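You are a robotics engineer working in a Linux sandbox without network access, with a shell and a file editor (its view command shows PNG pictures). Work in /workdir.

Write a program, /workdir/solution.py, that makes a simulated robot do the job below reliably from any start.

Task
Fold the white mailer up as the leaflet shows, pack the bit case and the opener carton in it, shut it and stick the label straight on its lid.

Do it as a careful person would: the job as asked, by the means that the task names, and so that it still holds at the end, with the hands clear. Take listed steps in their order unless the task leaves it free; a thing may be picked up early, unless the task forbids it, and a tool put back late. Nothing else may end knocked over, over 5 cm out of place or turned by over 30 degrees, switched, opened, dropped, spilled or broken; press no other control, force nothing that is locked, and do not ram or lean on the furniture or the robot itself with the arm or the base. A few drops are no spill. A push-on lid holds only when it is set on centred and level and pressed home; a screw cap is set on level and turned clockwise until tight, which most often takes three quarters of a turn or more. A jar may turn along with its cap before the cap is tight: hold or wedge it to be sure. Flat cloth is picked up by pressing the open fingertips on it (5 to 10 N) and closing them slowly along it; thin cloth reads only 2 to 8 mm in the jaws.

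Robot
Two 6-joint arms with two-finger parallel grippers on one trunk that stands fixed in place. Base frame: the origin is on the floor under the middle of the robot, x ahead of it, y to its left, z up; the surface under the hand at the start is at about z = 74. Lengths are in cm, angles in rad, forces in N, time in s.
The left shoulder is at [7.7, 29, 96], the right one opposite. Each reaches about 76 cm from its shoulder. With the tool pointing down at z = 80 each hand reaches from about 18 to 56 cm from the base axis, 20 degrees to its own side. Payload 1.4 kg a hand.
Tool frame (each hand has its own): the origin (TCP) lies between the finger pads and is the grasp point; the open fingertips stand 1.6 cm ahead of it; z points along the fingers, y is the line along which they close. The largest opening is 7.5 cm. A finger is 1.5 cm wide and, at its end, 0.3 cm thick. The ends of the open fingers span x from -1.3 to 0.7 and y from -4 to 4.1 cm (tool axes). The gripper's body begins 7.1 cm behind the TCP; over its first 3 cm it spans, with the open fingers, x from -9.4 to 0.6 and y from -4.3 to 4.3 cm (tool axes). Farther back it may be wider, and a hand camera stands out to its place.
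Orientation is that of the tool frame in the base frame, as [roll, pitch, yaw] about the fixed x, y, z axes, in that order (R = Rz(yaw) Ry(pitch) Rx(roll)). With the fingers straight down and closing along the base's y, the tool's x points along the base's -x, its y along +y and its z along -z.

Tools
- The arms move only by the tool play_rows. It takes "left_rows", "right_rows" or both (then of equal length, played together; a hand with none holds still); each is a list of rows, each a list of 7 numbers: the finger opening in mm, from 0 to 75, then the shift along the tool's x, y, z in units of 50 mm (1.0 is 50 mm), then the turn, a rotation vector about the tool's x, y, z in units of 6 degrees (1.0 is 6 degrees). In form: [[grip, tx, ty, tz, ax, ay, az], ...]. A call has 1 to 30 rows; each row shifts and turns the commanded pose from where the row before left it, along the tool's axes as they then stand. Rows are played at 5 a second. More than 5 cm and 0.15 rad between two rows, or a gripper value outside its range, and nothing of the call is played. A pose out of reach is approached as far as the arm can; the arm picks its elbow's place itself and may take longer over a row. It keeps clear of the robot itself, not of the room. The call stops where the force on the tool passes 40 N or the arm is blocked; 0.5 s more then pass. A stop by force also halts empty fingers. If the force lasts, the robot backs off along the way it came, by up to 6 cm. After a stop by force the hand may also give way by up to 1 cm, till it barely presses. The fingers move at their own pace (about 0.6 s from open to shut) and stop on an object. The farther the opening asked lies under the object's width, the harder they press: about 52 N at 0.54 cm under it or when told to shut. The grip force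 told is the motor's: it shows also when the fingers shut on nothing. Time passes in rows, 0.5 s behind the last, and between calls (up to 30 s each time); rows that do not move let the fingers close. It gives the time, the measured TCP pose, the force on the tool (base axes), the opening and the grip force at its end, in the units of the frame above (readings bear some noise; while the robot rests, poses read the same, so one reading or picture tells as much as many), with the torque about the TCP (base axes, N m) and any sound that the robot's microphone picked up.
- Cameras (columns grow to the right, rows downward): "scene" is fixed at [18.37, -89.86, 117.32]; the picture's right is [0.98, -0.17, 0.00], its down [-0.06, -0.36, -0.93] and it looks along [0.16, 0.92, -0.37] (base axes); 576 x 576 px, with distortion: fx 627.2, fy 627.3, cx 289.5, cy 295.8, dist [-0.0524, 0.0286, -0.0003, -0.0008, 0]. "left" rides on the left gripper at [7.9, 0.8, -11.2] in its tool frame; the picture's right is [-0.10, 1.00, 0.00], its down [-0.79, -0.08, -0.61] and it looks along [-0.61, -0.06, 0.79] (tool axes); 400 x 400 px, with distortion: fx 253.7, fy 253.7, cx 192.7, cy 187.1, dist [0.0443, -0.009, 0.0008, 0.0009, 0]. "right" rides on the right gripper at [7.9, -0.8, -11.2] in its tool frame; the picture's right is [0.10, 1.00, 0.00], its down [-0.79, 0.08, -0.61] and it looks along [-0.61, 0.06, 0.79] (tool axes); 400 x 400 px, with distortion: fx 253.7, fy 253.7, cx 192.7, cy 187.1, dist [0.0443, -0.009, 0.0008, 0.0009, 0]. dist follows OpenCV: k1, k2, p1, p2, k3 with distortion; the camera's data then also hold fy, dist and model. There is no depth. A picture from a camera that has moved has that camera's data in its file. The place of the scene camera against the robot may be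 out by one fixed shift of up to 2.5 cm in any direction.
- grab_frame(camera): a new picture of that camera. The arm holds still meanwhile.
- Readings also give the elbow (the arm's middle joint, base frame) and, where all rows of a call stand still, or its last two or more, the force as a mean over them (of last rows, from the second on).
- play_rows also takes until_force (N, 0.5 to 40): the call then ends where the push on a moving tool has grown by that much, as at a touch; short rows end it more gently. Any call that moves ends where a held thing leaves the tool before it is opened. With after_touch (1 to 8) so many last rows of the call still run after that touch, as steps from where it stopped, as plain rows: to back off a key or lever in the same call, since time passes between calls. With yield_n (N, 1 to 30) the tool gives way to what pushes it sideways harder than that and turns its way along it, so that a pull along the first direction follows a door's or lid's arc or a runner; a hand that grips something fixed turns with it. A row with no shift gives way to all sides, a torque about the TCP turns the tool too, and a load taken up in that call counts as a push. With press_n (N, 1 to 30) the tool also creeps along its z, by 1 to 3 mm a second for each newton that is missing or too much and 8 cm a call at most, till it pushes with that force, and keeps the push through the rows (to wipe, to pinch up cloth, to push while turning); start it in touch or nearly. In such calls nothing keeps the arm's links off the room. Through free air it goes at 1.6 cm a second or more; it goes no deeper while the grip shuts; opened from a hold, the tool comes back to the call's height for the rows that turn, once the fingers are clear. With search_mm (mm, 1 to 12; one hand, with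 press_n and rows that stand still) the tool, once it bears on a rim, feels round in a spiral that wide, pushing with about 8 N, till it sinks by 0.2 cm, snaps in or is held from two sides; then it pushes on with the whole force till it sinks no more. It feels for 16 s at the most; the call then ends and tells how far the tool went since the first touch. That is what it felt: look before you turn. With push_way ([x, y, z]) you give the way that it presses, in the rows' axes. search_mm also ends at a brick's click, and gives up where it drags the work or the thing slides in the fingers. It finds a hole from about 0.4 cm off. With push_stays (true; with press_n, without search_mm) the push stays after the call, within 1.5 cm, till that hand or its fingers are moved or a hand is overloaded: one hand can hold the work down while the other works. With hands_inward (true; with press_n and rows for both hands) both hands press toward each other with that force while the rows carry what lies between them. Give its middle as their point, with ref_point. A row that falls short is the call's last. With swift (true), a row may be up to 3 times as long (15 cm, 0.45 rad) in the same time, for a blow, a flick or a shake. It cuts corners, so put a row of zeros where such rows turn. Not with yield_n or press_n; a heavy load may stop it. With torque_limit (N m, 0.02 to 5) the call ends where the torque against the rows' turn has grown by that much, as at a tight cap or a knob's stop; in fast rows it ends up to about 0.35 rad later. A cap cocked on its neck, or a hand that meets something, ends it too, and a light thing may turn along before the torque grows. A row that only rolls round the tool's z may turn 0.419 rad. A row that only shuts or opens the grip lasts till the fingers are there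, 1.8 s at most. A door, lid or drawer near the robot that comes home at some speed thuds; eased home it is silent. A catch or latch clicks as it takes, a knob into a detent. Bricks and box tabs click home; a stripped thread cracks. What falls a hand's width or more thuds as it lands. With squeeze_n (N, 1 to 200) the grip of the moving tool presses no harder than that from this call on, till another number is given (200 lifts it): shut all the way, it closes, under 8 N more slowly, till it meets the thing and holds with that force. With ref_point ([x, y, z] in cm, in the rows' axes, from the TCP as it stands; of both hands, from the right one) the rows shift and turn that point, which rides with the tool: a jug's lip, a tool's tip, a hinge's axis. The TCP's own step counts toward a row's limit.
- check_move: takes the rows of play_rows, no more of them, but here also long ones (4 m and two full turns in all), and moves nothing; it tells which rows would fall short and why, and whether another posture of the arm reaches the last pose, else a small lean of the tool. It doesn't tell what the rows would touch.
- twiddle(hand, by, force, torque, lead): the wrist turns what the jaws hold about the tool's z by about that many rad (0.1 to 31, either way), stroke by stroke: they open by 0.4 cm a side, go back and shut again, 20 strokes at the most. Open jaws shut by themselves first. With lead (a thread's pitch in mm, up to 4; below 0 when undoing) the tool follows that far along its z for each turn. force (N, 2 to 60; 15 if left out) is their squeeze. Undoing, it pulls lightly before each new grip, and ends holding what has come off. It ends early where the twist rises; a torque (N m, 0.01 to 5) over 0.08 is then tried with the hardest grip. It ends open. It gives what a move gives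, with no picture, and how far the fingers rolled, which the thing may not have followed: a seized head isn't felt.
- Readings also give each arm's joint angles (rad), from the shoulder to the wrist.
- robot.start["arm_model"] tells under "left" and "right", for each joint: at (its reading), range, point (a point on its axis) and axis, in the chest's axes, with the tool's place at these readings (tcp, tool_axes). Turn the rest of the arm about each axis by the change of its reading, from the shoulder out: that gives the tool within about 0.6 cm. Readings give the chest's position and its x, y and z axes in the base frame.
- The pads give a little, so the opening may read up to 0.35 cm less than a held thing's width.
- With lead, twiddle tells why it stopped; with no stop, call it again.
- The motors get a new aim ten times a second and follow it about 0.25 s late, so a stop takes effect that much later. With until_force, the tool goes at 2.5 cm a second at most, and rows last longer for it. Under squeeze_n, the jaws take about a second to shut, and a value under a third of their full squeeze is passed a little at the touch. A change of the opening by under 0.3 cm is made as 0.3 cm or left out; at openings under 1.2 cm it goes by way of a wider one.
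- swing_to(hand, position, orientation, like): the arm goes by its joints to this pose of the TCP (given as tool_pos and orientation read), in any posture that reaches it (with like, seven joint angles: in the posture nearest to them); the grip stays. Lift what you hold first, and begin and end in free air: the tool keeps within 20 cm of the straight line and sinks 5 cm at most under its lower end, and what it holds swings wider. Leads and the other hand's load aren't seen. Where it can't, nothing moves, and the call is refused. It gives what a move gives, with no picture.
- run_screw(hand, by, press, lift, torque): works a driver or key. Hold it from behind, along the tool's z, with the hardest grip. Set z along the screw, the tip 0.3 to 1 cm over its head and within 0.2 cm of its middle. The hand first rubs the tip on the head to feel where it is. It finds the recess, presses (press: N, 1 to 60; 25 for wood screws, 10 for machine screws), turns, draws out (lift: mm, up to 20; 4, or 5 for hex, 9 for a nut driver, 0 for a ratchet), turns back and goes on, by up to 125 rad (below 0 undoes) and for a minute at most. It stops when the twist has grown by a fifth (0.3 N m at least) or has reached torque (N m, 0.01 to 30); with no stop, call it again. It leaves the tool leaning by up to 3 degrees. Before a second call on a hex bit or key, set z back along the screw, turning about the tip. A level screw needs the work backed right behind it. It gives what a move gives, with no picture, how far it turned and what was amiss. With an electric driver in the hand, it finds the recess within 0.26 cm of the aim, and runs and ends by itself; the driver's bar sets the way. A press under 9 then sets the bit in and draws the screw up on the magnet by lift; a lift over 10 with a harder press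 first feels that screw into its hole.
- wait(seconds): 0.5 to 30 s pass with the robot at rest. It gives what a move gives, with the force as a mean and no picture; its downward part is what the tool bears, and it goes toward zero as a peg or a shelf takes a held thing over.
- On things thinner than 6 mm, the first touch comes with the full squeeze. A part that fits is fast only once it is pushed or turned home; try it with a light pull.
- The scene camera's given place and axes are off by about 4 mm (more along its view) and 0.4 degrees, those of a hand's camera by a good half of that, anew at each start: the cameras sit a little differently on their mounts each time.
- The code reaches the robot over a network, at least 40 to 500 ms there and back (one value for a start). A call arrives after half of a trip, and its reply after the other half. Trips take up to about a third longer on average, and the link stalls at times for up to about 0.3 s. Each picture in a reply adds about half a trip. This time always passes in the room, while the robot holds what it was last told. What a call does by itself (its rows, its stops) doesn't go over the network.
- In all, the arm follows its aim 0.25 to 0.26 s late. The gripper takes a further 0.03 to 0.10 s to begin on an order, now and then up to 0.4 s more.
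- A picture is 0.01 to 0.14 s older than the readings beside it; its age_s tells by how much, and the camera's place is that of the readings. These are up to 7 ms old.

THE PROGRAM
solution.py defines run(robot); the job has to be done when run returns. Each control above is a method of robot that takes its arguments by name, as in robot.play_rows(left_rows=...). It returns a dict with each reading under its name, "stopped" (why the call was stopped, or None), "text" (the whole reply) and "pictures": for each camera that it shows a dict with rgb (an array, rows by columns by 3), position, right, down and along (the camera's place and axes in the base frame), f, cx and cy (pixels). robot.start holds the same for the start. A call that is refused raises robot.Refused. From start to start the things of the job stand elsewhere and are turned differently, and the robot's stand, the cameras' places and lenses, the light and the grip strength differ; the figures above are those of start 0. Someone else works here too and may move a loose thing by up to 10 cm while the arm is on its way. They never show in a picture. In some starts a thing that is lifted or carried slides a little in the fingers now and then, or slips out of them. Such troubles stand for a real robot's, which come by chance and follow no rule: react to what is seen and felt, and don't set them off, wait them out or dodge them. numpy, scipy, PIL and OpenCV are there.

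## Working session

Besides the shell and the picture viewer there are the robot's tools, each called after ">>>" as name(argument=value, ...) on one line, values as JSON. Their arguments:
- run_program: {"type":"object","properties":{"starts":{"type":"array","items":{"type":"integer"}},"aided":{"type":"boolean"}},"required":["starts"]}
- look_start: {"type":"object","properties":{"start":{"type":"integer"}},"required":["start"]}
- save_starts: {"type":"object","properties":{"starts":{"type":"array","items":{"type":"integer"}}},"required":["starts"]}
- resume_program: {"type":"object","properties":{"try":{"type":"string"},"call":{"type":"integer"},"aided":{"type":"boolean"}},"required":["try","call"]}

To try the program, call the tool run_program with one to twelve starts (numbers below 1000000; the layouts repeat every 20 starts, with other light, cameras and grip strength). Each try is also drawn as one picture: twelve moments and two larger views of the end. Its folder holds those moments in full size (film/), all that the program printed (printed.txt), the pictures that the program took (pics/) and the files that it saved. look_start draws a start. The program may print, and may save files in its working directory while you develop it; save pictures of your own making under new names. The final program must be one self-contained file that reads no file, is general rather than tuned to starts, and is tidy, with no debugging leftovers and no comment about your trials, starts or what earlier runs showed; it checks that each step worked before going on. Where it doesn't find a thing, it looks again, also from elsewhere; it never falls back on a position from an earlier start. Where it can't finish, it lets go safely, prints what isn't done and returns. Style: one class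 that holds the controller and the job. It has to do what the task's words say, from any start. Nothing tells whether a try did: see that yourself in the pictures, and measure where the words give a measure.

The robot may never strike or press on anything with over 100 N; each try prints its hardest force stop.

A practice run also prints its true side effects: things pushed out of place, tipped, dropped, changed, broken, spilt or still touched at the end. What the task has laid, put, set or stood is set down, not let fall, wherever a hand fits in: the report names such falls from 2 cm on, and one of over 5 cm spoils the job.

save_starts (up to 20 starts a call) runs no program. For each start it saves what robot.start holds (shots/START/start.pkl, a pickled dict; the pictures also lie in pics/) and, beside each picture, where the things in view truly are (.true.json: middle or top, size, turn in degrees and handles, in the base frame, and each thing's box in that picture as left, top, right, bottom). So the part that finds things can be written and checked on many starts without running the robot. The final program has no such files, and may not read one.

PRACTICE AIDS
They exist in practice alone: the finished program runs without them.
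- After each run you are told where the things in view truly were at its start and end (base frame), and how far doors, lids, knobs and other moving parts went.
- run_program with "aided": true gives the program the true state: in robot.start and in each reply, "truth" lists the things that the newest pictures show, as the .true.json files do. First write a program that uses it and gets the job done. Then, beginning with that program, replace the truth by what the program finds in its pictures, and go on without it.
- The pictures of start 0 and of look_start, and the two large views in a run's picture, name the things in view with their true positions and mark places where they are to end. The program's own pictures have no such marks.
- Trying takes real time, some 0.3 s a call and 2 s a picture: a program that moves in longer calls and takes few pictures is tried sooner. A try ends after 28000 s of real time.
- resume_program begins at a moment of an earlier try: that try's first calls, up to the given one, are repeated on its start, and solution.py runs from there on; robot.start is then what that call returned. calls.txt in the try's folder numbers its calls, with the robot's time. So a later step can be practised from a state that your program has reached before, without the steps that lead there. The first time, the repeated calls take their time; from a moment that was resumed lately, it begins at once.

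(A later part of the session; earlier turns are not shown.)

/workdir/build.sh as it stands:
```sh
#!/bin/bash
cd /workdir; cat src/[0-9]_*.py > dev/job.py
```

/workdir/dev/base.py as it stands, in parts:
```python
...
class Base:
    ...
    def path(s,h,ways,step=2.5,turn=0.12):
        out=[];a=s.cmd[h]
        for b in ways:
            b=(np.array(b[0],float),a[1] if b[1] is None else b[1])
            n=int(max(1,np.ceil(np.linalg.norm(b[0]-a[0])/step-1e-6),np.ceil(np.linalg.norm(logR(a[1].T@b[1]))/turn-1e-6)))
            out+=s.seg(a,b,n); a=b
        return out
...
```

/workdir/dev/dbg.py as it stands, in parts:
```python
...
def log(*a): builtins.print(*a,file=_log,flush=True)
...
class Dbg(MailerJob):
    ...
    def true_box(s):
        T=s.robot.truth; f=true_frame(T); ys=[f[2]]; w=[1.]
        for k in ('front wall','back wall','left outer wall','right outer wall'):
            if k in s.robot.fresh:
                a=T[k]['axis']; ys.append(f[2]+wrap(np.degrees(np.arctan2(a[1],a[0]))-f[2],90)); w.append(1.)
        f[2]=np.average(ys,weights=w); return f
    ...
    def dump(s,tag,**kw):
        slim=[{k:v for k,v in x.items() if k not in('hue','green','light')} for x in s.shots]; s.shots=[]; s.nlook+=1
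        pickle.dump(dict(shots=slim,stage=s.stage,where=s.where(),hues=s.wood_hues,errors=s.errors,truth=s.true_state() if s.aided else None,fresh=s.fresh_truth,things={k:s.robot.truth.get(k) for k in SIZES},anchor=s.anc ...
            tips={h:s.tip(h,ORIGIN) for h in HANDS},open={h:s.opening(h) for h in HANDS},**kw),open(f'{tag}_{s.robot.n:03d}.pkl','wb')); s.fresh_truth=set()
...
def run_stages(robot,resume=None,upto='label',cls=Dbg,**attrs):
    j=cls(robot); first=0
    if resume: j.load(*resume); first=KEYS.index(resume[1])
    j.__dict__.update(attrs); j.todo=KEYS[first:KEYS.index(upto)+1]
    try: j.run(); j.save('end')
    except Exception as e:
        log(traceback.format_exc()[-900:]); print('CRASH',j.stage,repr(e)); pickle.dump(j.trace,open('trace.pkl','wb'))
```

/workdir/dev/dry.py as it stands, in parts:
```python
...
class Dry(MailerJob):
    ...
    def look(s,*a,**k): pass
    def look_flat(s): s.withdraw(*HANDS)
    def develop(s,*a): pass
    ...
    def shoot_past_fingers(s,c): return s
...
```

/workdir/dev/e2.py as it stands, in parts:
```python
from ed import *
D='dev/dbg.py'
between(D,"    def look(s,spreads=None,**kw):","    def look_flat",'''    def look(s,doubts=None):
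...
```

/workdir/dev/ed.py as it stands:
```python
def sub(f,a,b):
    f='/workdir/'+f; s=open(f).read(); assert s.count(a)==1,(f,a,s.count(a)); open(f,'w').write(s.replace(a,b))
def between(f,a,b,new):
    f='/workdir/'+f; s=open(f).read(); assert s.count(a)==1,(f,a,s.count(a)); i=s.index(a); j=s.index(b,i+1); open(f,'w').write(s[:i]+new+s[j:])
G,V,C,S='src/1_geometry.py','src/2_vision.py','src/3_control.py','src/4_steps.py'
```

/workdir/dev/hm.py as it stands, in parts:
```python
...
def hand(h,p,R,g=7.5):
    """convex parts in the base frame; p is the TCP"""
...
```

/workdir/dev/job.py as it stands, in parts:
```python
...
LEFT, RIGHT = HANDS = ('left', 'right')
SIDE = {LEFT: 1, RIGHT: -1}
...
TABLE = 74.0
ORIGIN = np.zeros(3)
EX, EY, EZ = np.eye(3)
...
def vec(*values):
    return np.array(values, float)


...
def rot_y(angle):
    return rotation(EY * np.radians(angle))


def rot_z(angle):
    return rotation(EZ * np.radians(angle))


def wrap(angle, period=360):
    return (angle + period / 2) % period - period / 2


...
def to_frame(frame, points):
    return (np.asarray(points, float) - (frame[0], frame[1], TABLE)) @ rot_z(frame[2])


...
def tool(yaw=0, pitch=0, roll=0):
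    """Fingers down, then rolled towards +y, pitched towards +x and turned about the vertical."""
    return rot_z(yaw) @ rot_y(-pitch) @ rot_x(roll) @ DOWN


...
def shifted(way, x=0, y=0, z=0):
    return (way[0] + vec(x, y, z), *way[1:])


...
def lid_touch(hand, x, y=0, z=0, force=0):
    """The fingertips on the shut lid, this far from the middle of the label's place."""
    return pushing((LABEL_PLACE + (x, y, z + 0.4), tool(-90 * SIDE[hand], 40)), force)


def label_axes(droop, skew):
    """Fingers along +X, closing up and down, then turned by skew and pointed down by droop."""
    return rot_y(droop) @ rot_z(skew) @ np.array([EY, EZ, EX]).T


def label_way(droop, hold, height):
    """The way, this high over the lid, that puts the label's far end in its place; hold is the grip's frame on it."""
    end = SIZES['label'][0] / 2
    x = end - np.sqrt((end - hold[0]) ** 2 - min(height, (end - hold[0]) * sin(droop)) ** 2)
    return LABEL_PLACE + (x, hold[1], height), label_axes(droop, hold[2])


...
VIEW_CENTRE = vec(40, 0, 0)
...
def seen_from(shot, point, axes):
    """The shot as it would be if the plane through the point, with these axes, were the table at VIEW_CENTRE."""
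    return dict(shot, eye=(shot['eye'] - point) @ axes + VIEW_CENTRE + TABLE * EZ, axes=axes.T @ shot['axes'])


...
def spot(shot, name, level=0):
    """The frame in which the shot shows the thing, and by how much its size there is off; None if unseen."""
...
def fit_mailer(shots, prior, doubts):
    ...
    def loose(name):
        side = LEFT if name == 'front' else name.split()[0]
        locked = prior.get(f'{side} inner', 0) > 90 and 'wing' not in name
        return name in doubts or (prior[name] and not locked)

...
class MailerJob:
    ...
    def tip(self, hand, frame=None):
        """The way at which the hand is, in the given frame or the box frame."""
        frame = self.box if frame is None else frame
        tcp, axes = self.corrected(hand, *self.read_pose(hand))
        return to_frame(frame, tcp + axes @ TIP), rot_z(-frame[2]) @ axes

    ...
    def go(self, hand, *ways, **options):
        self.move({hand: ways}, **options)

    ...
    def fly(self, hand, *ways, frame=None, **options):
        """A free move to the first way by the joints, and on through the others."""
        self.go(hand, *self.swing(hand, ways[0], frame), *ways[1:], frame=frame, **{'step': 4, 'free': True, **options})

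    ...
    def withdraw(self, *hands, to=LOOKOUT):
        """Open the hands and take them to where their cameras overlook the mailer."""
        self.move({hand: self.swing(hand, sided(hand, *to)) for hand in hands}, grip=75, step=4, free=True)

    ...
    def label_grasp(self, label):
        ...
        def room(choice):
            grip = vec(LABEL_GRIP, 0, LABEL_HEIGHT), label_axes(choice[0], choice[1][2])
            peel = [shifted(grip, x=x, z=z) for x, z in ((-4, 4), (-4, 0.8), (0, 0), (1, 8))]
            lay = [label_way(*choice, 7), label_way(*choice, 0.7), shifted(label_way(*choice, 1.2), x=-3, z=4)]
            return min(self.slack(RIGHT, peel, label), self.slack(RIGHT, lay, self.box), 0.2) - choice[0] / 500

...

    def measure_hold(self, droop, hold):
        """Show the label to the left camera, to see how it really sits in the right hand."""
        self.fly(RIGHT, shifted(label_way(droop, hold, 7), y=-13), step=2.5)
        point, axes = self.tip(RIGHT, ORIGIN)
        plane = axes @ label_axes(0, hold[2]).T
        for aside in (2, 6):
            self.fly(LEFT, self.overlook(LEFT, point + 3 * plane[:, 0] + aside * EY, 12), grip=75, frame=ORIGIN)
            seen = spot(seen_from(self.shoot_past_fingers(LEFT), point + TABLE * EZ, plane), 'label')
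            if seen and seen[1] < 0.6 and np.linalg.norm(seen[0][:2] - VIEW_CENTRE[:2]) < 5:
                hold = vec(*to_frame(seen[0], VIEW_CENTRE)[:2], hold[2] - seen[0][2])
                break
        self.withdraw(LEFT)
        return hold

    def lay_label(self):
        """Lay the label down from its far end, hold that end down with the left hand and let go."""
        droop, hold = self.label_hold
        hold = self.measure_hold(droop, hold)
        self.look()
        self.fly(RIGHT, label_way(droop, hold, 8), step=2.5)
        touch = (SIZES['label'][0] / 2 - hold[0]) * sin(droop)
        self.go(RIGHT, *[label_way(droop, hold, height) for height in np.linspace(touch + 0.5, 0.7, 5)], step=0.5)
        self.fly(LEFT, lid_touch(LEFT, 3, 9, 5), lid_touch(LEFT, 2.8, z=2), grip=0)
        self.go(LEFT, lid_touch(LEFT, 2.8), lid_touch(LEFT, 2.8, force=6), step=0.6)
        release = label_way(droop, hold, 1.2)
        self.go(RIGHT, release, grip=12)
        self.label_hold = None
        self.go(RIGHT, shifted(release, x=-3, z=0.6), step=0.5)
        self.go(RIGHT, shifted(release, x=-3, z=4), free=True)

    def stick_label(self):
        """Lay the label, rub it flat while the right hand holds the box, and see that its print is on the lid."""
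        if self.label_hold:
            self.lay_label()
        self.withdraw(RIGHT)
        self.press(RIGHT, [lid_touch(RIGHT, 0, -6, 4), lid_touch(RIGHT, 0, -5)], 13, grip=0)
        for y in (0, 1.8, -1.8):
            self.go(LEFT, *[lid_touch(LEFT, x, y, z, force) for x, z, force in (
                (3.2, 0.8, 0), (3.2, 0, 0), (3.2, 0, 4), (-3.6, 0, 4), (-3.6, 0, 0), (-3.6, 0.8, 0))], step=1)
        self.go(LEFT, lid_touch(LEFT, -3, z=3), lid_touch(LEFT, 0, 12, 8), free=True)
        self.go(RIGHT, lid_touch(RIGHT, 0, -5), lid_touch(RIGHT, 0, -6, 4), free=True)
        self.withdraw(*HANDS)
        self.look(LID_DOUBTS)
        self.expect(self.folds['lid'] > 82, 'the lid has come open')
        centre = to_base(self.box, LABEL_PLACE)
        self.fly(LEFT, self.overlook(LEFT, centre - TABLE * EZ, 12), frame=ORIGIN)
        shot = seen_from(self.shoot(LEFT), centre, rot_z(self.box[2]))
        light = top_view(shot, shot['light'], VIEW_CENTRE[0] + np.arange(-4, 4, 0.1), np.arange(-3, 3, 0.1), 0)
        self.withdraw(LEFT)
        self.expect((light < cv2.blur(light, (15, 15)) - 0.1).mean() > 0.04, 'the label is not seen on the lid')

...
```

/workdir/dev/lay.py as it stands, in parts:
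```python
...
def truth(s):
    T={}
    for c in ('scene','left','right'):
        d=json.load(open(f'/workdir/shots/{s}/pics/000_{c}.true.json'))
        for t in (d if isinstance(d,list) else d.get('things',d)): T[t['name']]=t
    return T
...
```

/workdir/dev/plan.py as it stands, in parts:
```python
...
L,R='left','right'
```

```bash
cd /workdir/dev && python3 - <<'E'
from ed import *
between(S,"    def measure_hold(self, droop, hold):","    def lay_label(self):",'''    def measure_hold(self, hold):
        """Show the label to the left camera, to see how it really sits in the right hand."""
        self.fly(RIGHT, (vec(40, -9, 11), rot_z(65) @ label_axes(18, 0)), step=2.5, frame=ORIGIN)
        point, axes = self.tip(RIGHT, ORIGIN)
        plane = axes @ label_axes(0, hold[2]).T @ rot_y(4)
        for view in (tool(-60, 20), tool(-35, 18)):
            self.fly(LEFT, (point - hold[0] * plane[:, 0] - 12 * view[:, 2], view), grip=75, frame=ORIGIN)
            seen = spot(seen_from(self.shoot_past_fingers(LEFT), point + TABLE * EZ, plane), 'label')
            if seen and seen[1] < 0.8 and np.linalg.norm(seen[0][:2] - VIEW_CENTRE[:2]) < 5:
                hold = vec(*to_frame(seen[0], VIEW_CENTRE)[:2], hold[2] - seen[0][2])
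                break
        self.withdraw(LEFT)
        return hold

''')
sub(S,"hold = self.measure_hold(droop, hold)","hold = self.measure_hold(hold)")
sub(S,"self.go(RIGHT, shifted(release, x=-3, z=0.6), step=0.5)","self.go(RIGHT, shifted(release, x=-3, z=0.6), step=0.5, free=True)")
sub(S,"shifted(label_way(*choice, 1.2), x=-3, z=4)]","shifted(label_way(*choice, 1.8), x=-3)]")
sub(G,"tool(-90 * SIDE[hand], 40)), force)","tool(-90 * SIDE[hand], 46)), force)")
sub(S,"[lid_touch(RIGHT, 0, -6, 4), lid_touch(RIGHT, 0, -5)], 13","[lid_touch(RIGHT, 0, -6, 4), lid_touch(RIGHT, 0, -5.4)], 13")
sub(S,"self.go(RIGHT, lid_touch(RIGHT, 0, -5), lid_touch","self.go(RIGHT, lid_touch(RIGHT, 0, -5.4), lid_touch")
sub(V,"locked = prior.get(f'{side} inner', 0) > 90 and 'wing' not in name","locked = prior['lid'] > 82 or (prior.get(f'{side} inner', 0) > 90 and 'wing' not in name)")
sub('dev/dbg.py',"    def look_flat(s):",'''    def measure_hold(s,hold):
        s.shots=[]; out=super().measure_hold(hold); n=len(s.shots); s.dump('hold'); t=s.robot.truth.get('label'); p,R=s.tip(RIGHT,ORIGIN); F=R@label_axes(0,hold[2]).T
        log('HOLD',hold,out,'pictures',n,*(['true skew',round(np.degrees(np.arctan2(F[1,0],F[0,0]))+hold[2]-(t['yaw']+90),1),t['centre'],t['tilt'],p] if t else [])); return out
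    def stick_label(s):
        try: super().stick_label()
        finally:
            s.dump('done')
            if s.aided: t=s.robot.truth['label']; b=s.true_box(); log('LABEL',to_frame(b,t['centre']),round(wrap(t['yaw']+90-b[2],180),1),t['tilt'])
    def look_flat(s):''')
E
cd /workdir && ./build.sh && cat > solution.py <<'E'
import sys; sys.path.insert(0,'/workdir/dev')
from dbg import run_stages
def run(robot): run_stages(robot)
E
cd tmp && sed -n 1,200p ../dev/dry.py | head -90
```

```text
"""dry run: reach and clearance of every row over the 20 layouts"""
import sys; sys.path.insert(0,'/workdir/dev')
import numpy as np, pickle, job, collections
from job import *
import plan
from lay import truth
np.set_printoptions(suppress=True,precision=1,linewidth=200)
EASEL=[((57.5,17),(61.4,-24)),((57.9,15),(62.5,-27)),((69.6,12),(61.4,-28.6)),((72.5,16),(70.4,-28)),((62.9,40),(65,-2.5)),((56.8,17),(69,-23.6)),((68.6,21),(78.6,-19)),((67.5,13),(68,-29)),((59,3),(64.6,-39)),((66,1.4),(69.6,-41)),((62.5,19),(60,-24)),((67,29),(76,-12)),((75,41),(72.5,-1)),((60,13),(63.6,-30)),((59.3,14),(60,-28.6)),((74.6,11),(70,-31)),((61,16),(65.7,-27.5)),((64,21),(60,-22)),((60,16),(64.3,-26)),((75,16),(68,-27))]
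def hull(h,p,R,g): return plan.Hand(h,p+R@TIP-TABLE*EZ,R,int(round(g/15)*15),(0,0,0))
def boxdist(P,frame,half,top):
    Q=(P-[frame[0],frame[1],0])@rot_z(frame[2]); return np.maximum(np.maximum(np.abs(Q[:,0])-half[0],np.abs(Q[:,1])-half[1]),Q[:,2]-top).min()
class Dry(MailerJob):
    def __init__(s,n,every=2):
        st=pickle.load(open(f'/workdir/shots/{n}/start.pkl','rb')); s.T=T=truth(n); s.n=n; s.every=every
        class Rb: start=st
        super().__init__(Rb); m=T['white mailer']; s.true0=vec(*m['centre'][:2],wrap(m['yaw']+90,180))
        s.real={k:vec(*T[k]['centre'][:2],T[k]['yaw']) for k in ITEMS}; l=T['label']; s.lab=vec(*l['centre'][:2],l['yaw']+90)
        s.feeder=vec(*to_base(s.lab,(4.3,0,0))[:2],s.lab[2]); s.worst={}; s.stage=''; s.rows=collections.Counter(); s.calls=0; s.poses=[]; s.busy=None; s.hulls={}; s.time=0
    def read_pose(s,h): return s.commanded[h] if h in s.commanded else super().read_pose(h)
    def note(s,kind,v,info):
        k=(s.stage,kind)
        if v<s.worst.get(k,(99,))[0]: s.worst[k]=(round(float(v),1),s.n,info)
    def play(s,path,**o):
        s.held=frozenset(h for h in s.held if s.grips[h]==0 or s.stage in('back','front')); s.calls+=1; s.time+=0.8
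        import inspect; ln,fn=[(f.lineno,f.function) for f in inspect.stack(0)[1:9] if f.function not in('move','go','both','fly','press','set_grip','pinch','withdraw','carry')][0]
        for i,poses in enumerate(path):
            n=len(list(s.rows_to(poses).values())[0]); s.rows[s.stage]+=n; s.time+=0.2*n
            for h,(p,R) in poses.items():
                q,m=inverse(h,p,R); j=np.argmin(np.minimum(q-JOINT_RANGE[:,0],JOINT_RANGE[:,1]-q)); s.note('reach',np.degrees(m),f'{h[0]}{ln}:{i}/{len(path)}j{j+1}')
                if i==len(path)-1: s.poses.append((s.stage,h,p,R))
            if i%s.every and i!=len(path)-1: continue
            for h in HANDS:
                if h in poses or h not in s.hulls: s.hulls[h]=hull(h,*s.commanded[h],s.grips[h])
            for h in poses:
                a=s.hulls[h]; P=np.vstack(a.P); tag=f'{h[0]}{ln}:{i}/{len(path)}'; W=np.vstack(a.P[:13])
                s.note('plate',np.maximum(W[:,0]-16,W[:,2]-12.5).min()+0.8,tag); s.note('table',np.vstack(a.P[6:])[:,2].min(),tag)
                if s.stage!='peel' or h==LEFT: s.note('feeder',boxdist(P,s.feeder,(6.7,6),7.5),tag)
                else: s.note('feeder',boxdist(np.vstack(a.P[6:]),s.feeder,(6,6),7.5),tag)
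                A,B=np.array(EASEL[s.n],float); t=(B-A)/np.linalg.norm(B-A); u=(P[:,:2]-A)@t; d=(P[:,:2]-A)@[t[1],-t[0]]+0.3*P[:,2]
                s.note('easel',np.maximum(np.maximum(d,np.maximum(-u,u-np.linalg.norm(B-A))),P[:,2]-30).min(),tag)
                if s.swung and s.boxcheck and s.stage not in('prepare','clear','square'):
                    T,S=placed_panels(dict(s.folds,x=s.box[0],y=s.box[1],yaw=s.box[2])); X=np.einsum('nij,nj->ni',T[RIM_PANEL],RIM_POINTS)+S[RIM_PANEL]-TABLE*EZ
                    dd=a.dist(X[X[:,2]>0.4] if (X[:,2]>0.4).any() else X[:1]-99); s.note(f'box{h[0]}{ln}',dd[0],tag+dd[1])
                if s.carried and h==LEFT and s.stage!='clear':
                    nm,ax=s.carried; p,R=s.commanded[h]; C=(SIZES[nm]*list(itertools.product(np.linspace(-.5,.5,7),(-.5,.5),(0,1)))-0.7*EZ)@ax@R.T+p+R@TIP-TABLE*EZ; Q=to_frame(s.box,C+TABLE*EZ)
                    d=np.maximum(np.abs(np.maximum(np.abs(Q[:,0])-5.4,np.abs(Q[:,1])-9)),Q[:,2]-6.5).min(); s.note('load',d,tag)
                for k,f in s.real.items():
                    if k!=s.busy and not(fn=='pick' and k==s.last): s.note('item',boxdist(P,f,SIZES[k]/2,1.9),tag)
            P=np.vstack(s.hulls[RIGHT].P); Q=np.vstack(s.hulls[LEFT].P)
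            if P[:,1].max()>Q[:,1].min()-3: s.note('hands',s.hulls[LEFT].dist(P[P[:,1]>Q[:,1].min()-3])[0],f'{ln}:{i}/{len(path)}')
        s.swung=False
    swung=False; boxcheck=len(sys.argv)>3
    def swing(s,*a,**k): s.swung=True; return super().swing(*a,**k)
    def holds(s,h,*a,**k): return h in s.held and s.grips[h]==0
    held=frozenset()
    def set_grip(s,g,*hands,**k):
        s.held=s.held|set(hands) if g==0 else s.held-set(hands); super().set_grip(g,*hands,**k)
    def raise_lid(s): s.held=s.held|{LEFT}; super().raise_lid()
    def raise_front_wall(s): s.held=s.held|{RIGHT}; super().raise_front_wall()
    def expect(s,*a): pass
    def opening(s,h): return 4.8
    def wait(s,t): s.time+=t
    def look(s,*a,**k): pass
    def look_flat(s): s.withdraw(*HANDS)
    def develop(s,*a): pass
    def find_blank(s,*a): s.box=s.true0.copy()
    def survey(s,stations):
        frame = vec(np.clip(s.box[0], 32, 36), np.clip(s.box[1], -8, 8), 0)
        for st in stations: s.both(lambda hand: s.swing(hand, sided(hand, *st), frame),grip=75, step=4, free=True, frame=frame)
    def shoot(s,c): return s
    def shoot_past_fingers(s,c): return s
    def item_frame(s,name,near,level=0): s.last=name; return near.copy()
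    def pick(s,name,*a):
        s.busy=None; return super().pick(name,*a)
    def pinch(s,h,what,*a,**k):
        if what[4:] in ITEMS: s.busy=what[4:]
        super().pinch(h,what,*a,**k)
    def set_down(s,frame,level):
        name=s.carried[0]; super().set_down(frame,level); s.busy=None; s.packed=frame
        if level: s.real.pop(name)
        else: s.real[name]=frame.copy()
def _spot(s,name,*a): s.last=name; return (s.lab if name=='label' else s.real[name] if name in s.real else s.packed).copy(),0
job.spot=_spot; job.seen_from=lambda s,*a: s; job.sample=lambda *a: np.zeros(3); job.project=lambda *a: 0; job.top_view=lambda *a: np.zeros((9,9),np.float32); Dry.__getitem__=lambda s,k: 0
LIMIT=dict(reach=10,plate=1.5,table=1,feeder=2,easel=2,item=1,hands=1.5)
def run(starts,upto=None,cls=Dry,every=2,quiet=False):
    W=collections.defaultdict(list)
    for n in starts:
        d=cls(n,every)
        for name,(_,f,_) in zip('prepare clear square back front left right tuck case carton wings shut peel label'.split(),d.steps()):
            d.stage=name; f()
```

```bash
cd /workdir/tmp && time python3 ../dev/dry.py "list(range(20))" x 2>&1 | tail -40
```

```text
time 742 calls 321 {'prepare': 49, 'clear': 130, 'square': 133, 'back': 348, 'front': 148, 'left': 259, 'right': 290, 'tuck': 74, 'case': 118, 'carton': 86, 'wings': 133, 'shut': 107, 'peel': 55, 'label': 250}
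('prepare', 'reach') 6 7.3@5[l69:0/8j4] 7.7@8[r69:0/8j4] 7.8@15[l69:0/8j4] 8.2@4[l69:0/8j4] 8.7@14[r69:0/8j4]
('square', 'reach') 1 1.8@19[r64:11/12j4]
('square', 'feeder') 1 1.7@12[r69:6/8]
('back', 'reach') 20 5.2@0[l1315:2/5j3] 5.2@1[l1315:2/5j3] 5.2@2[l1315:2/5j3] 5.2@3[l1315:2/5j3] 5.2@4[l1315:2/5j3]
('front', 'plate') 20 1.2@0[r1346:12/13] 1.2@1[r1346:12/13] 1.2@2[r1346:12/13] 1.2@3[r1346:12/13] 1.2@4[r1346:12/13]
('front', 'feeder') 1 1.9@14[r1374:15/16]
('left', 'reach') 20 7.7@0[l1412:16/20j3] 7.7@1[l1412:16/20j3] 7.7@2[l1412:16/20j3] 7.7@3[l1412:16/20j3] 7.7@4[l1412:16/20j3]
('left', 'item') 10 0.7@11[l1428:15/16] 0.8@3[l1428:15/16] 0.9@0[l1428:15/16] 0.9@2[l1428:15/16] 0.9@7[l1428:15/16]
('right', 'feeder') 2 1.1@14[r1428:15/16] 1.6@5[r1428:15/16]
('case', 'item') 1 0.9@12[l1150:8/9]
('wings', 'reach') 20 7.8@0[l1597:2/3j6] 7.8@1[l1597:2/3j6] 7.8@2[l1597:2/3j6] 7.8@3[l1597:2/3j6] 7.8@4[l1597:2/3j6]
('wings', 'feeder') 1 1.2@12[r1597:0/3]
('shut', 'hands') 20 1.4@0[1627:4/17] 1.4@1[1627:4/17] 1.4@2[1627:4/17] 1.4@3[1627:4/17] 1.4@4[1627:4/17]
('peel', 'reach') 7 4.7@1[r1666:17/18j4] 6.0@13[r1663:13/15j4] 7.1@16[r1666:17/18j4] 7.3@18[r1666:17/18j4] 7.8@9[r1663:12/14j4]
('peel', 'plate') 1 0.9@0[r1663:26/27]
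('label', 'reach') 20 -1.1@9[r1700:6/7j6] 1.8@0[r1700:6/7j6] 5.1@8[r1701:0/2j6] 5.2@13[r1700:6/7j6] 5.2@15[r1700:6/7j6]
('label', 'feeder') 4 1.8@11[r1675:6/12] 1.9@4[r1675:4/13] 1.9@5[r1675:8/12] 1.9@8[r1675:4/17]
real	1m26.150s
user	1m26.178s
sys	0m0.152s
```

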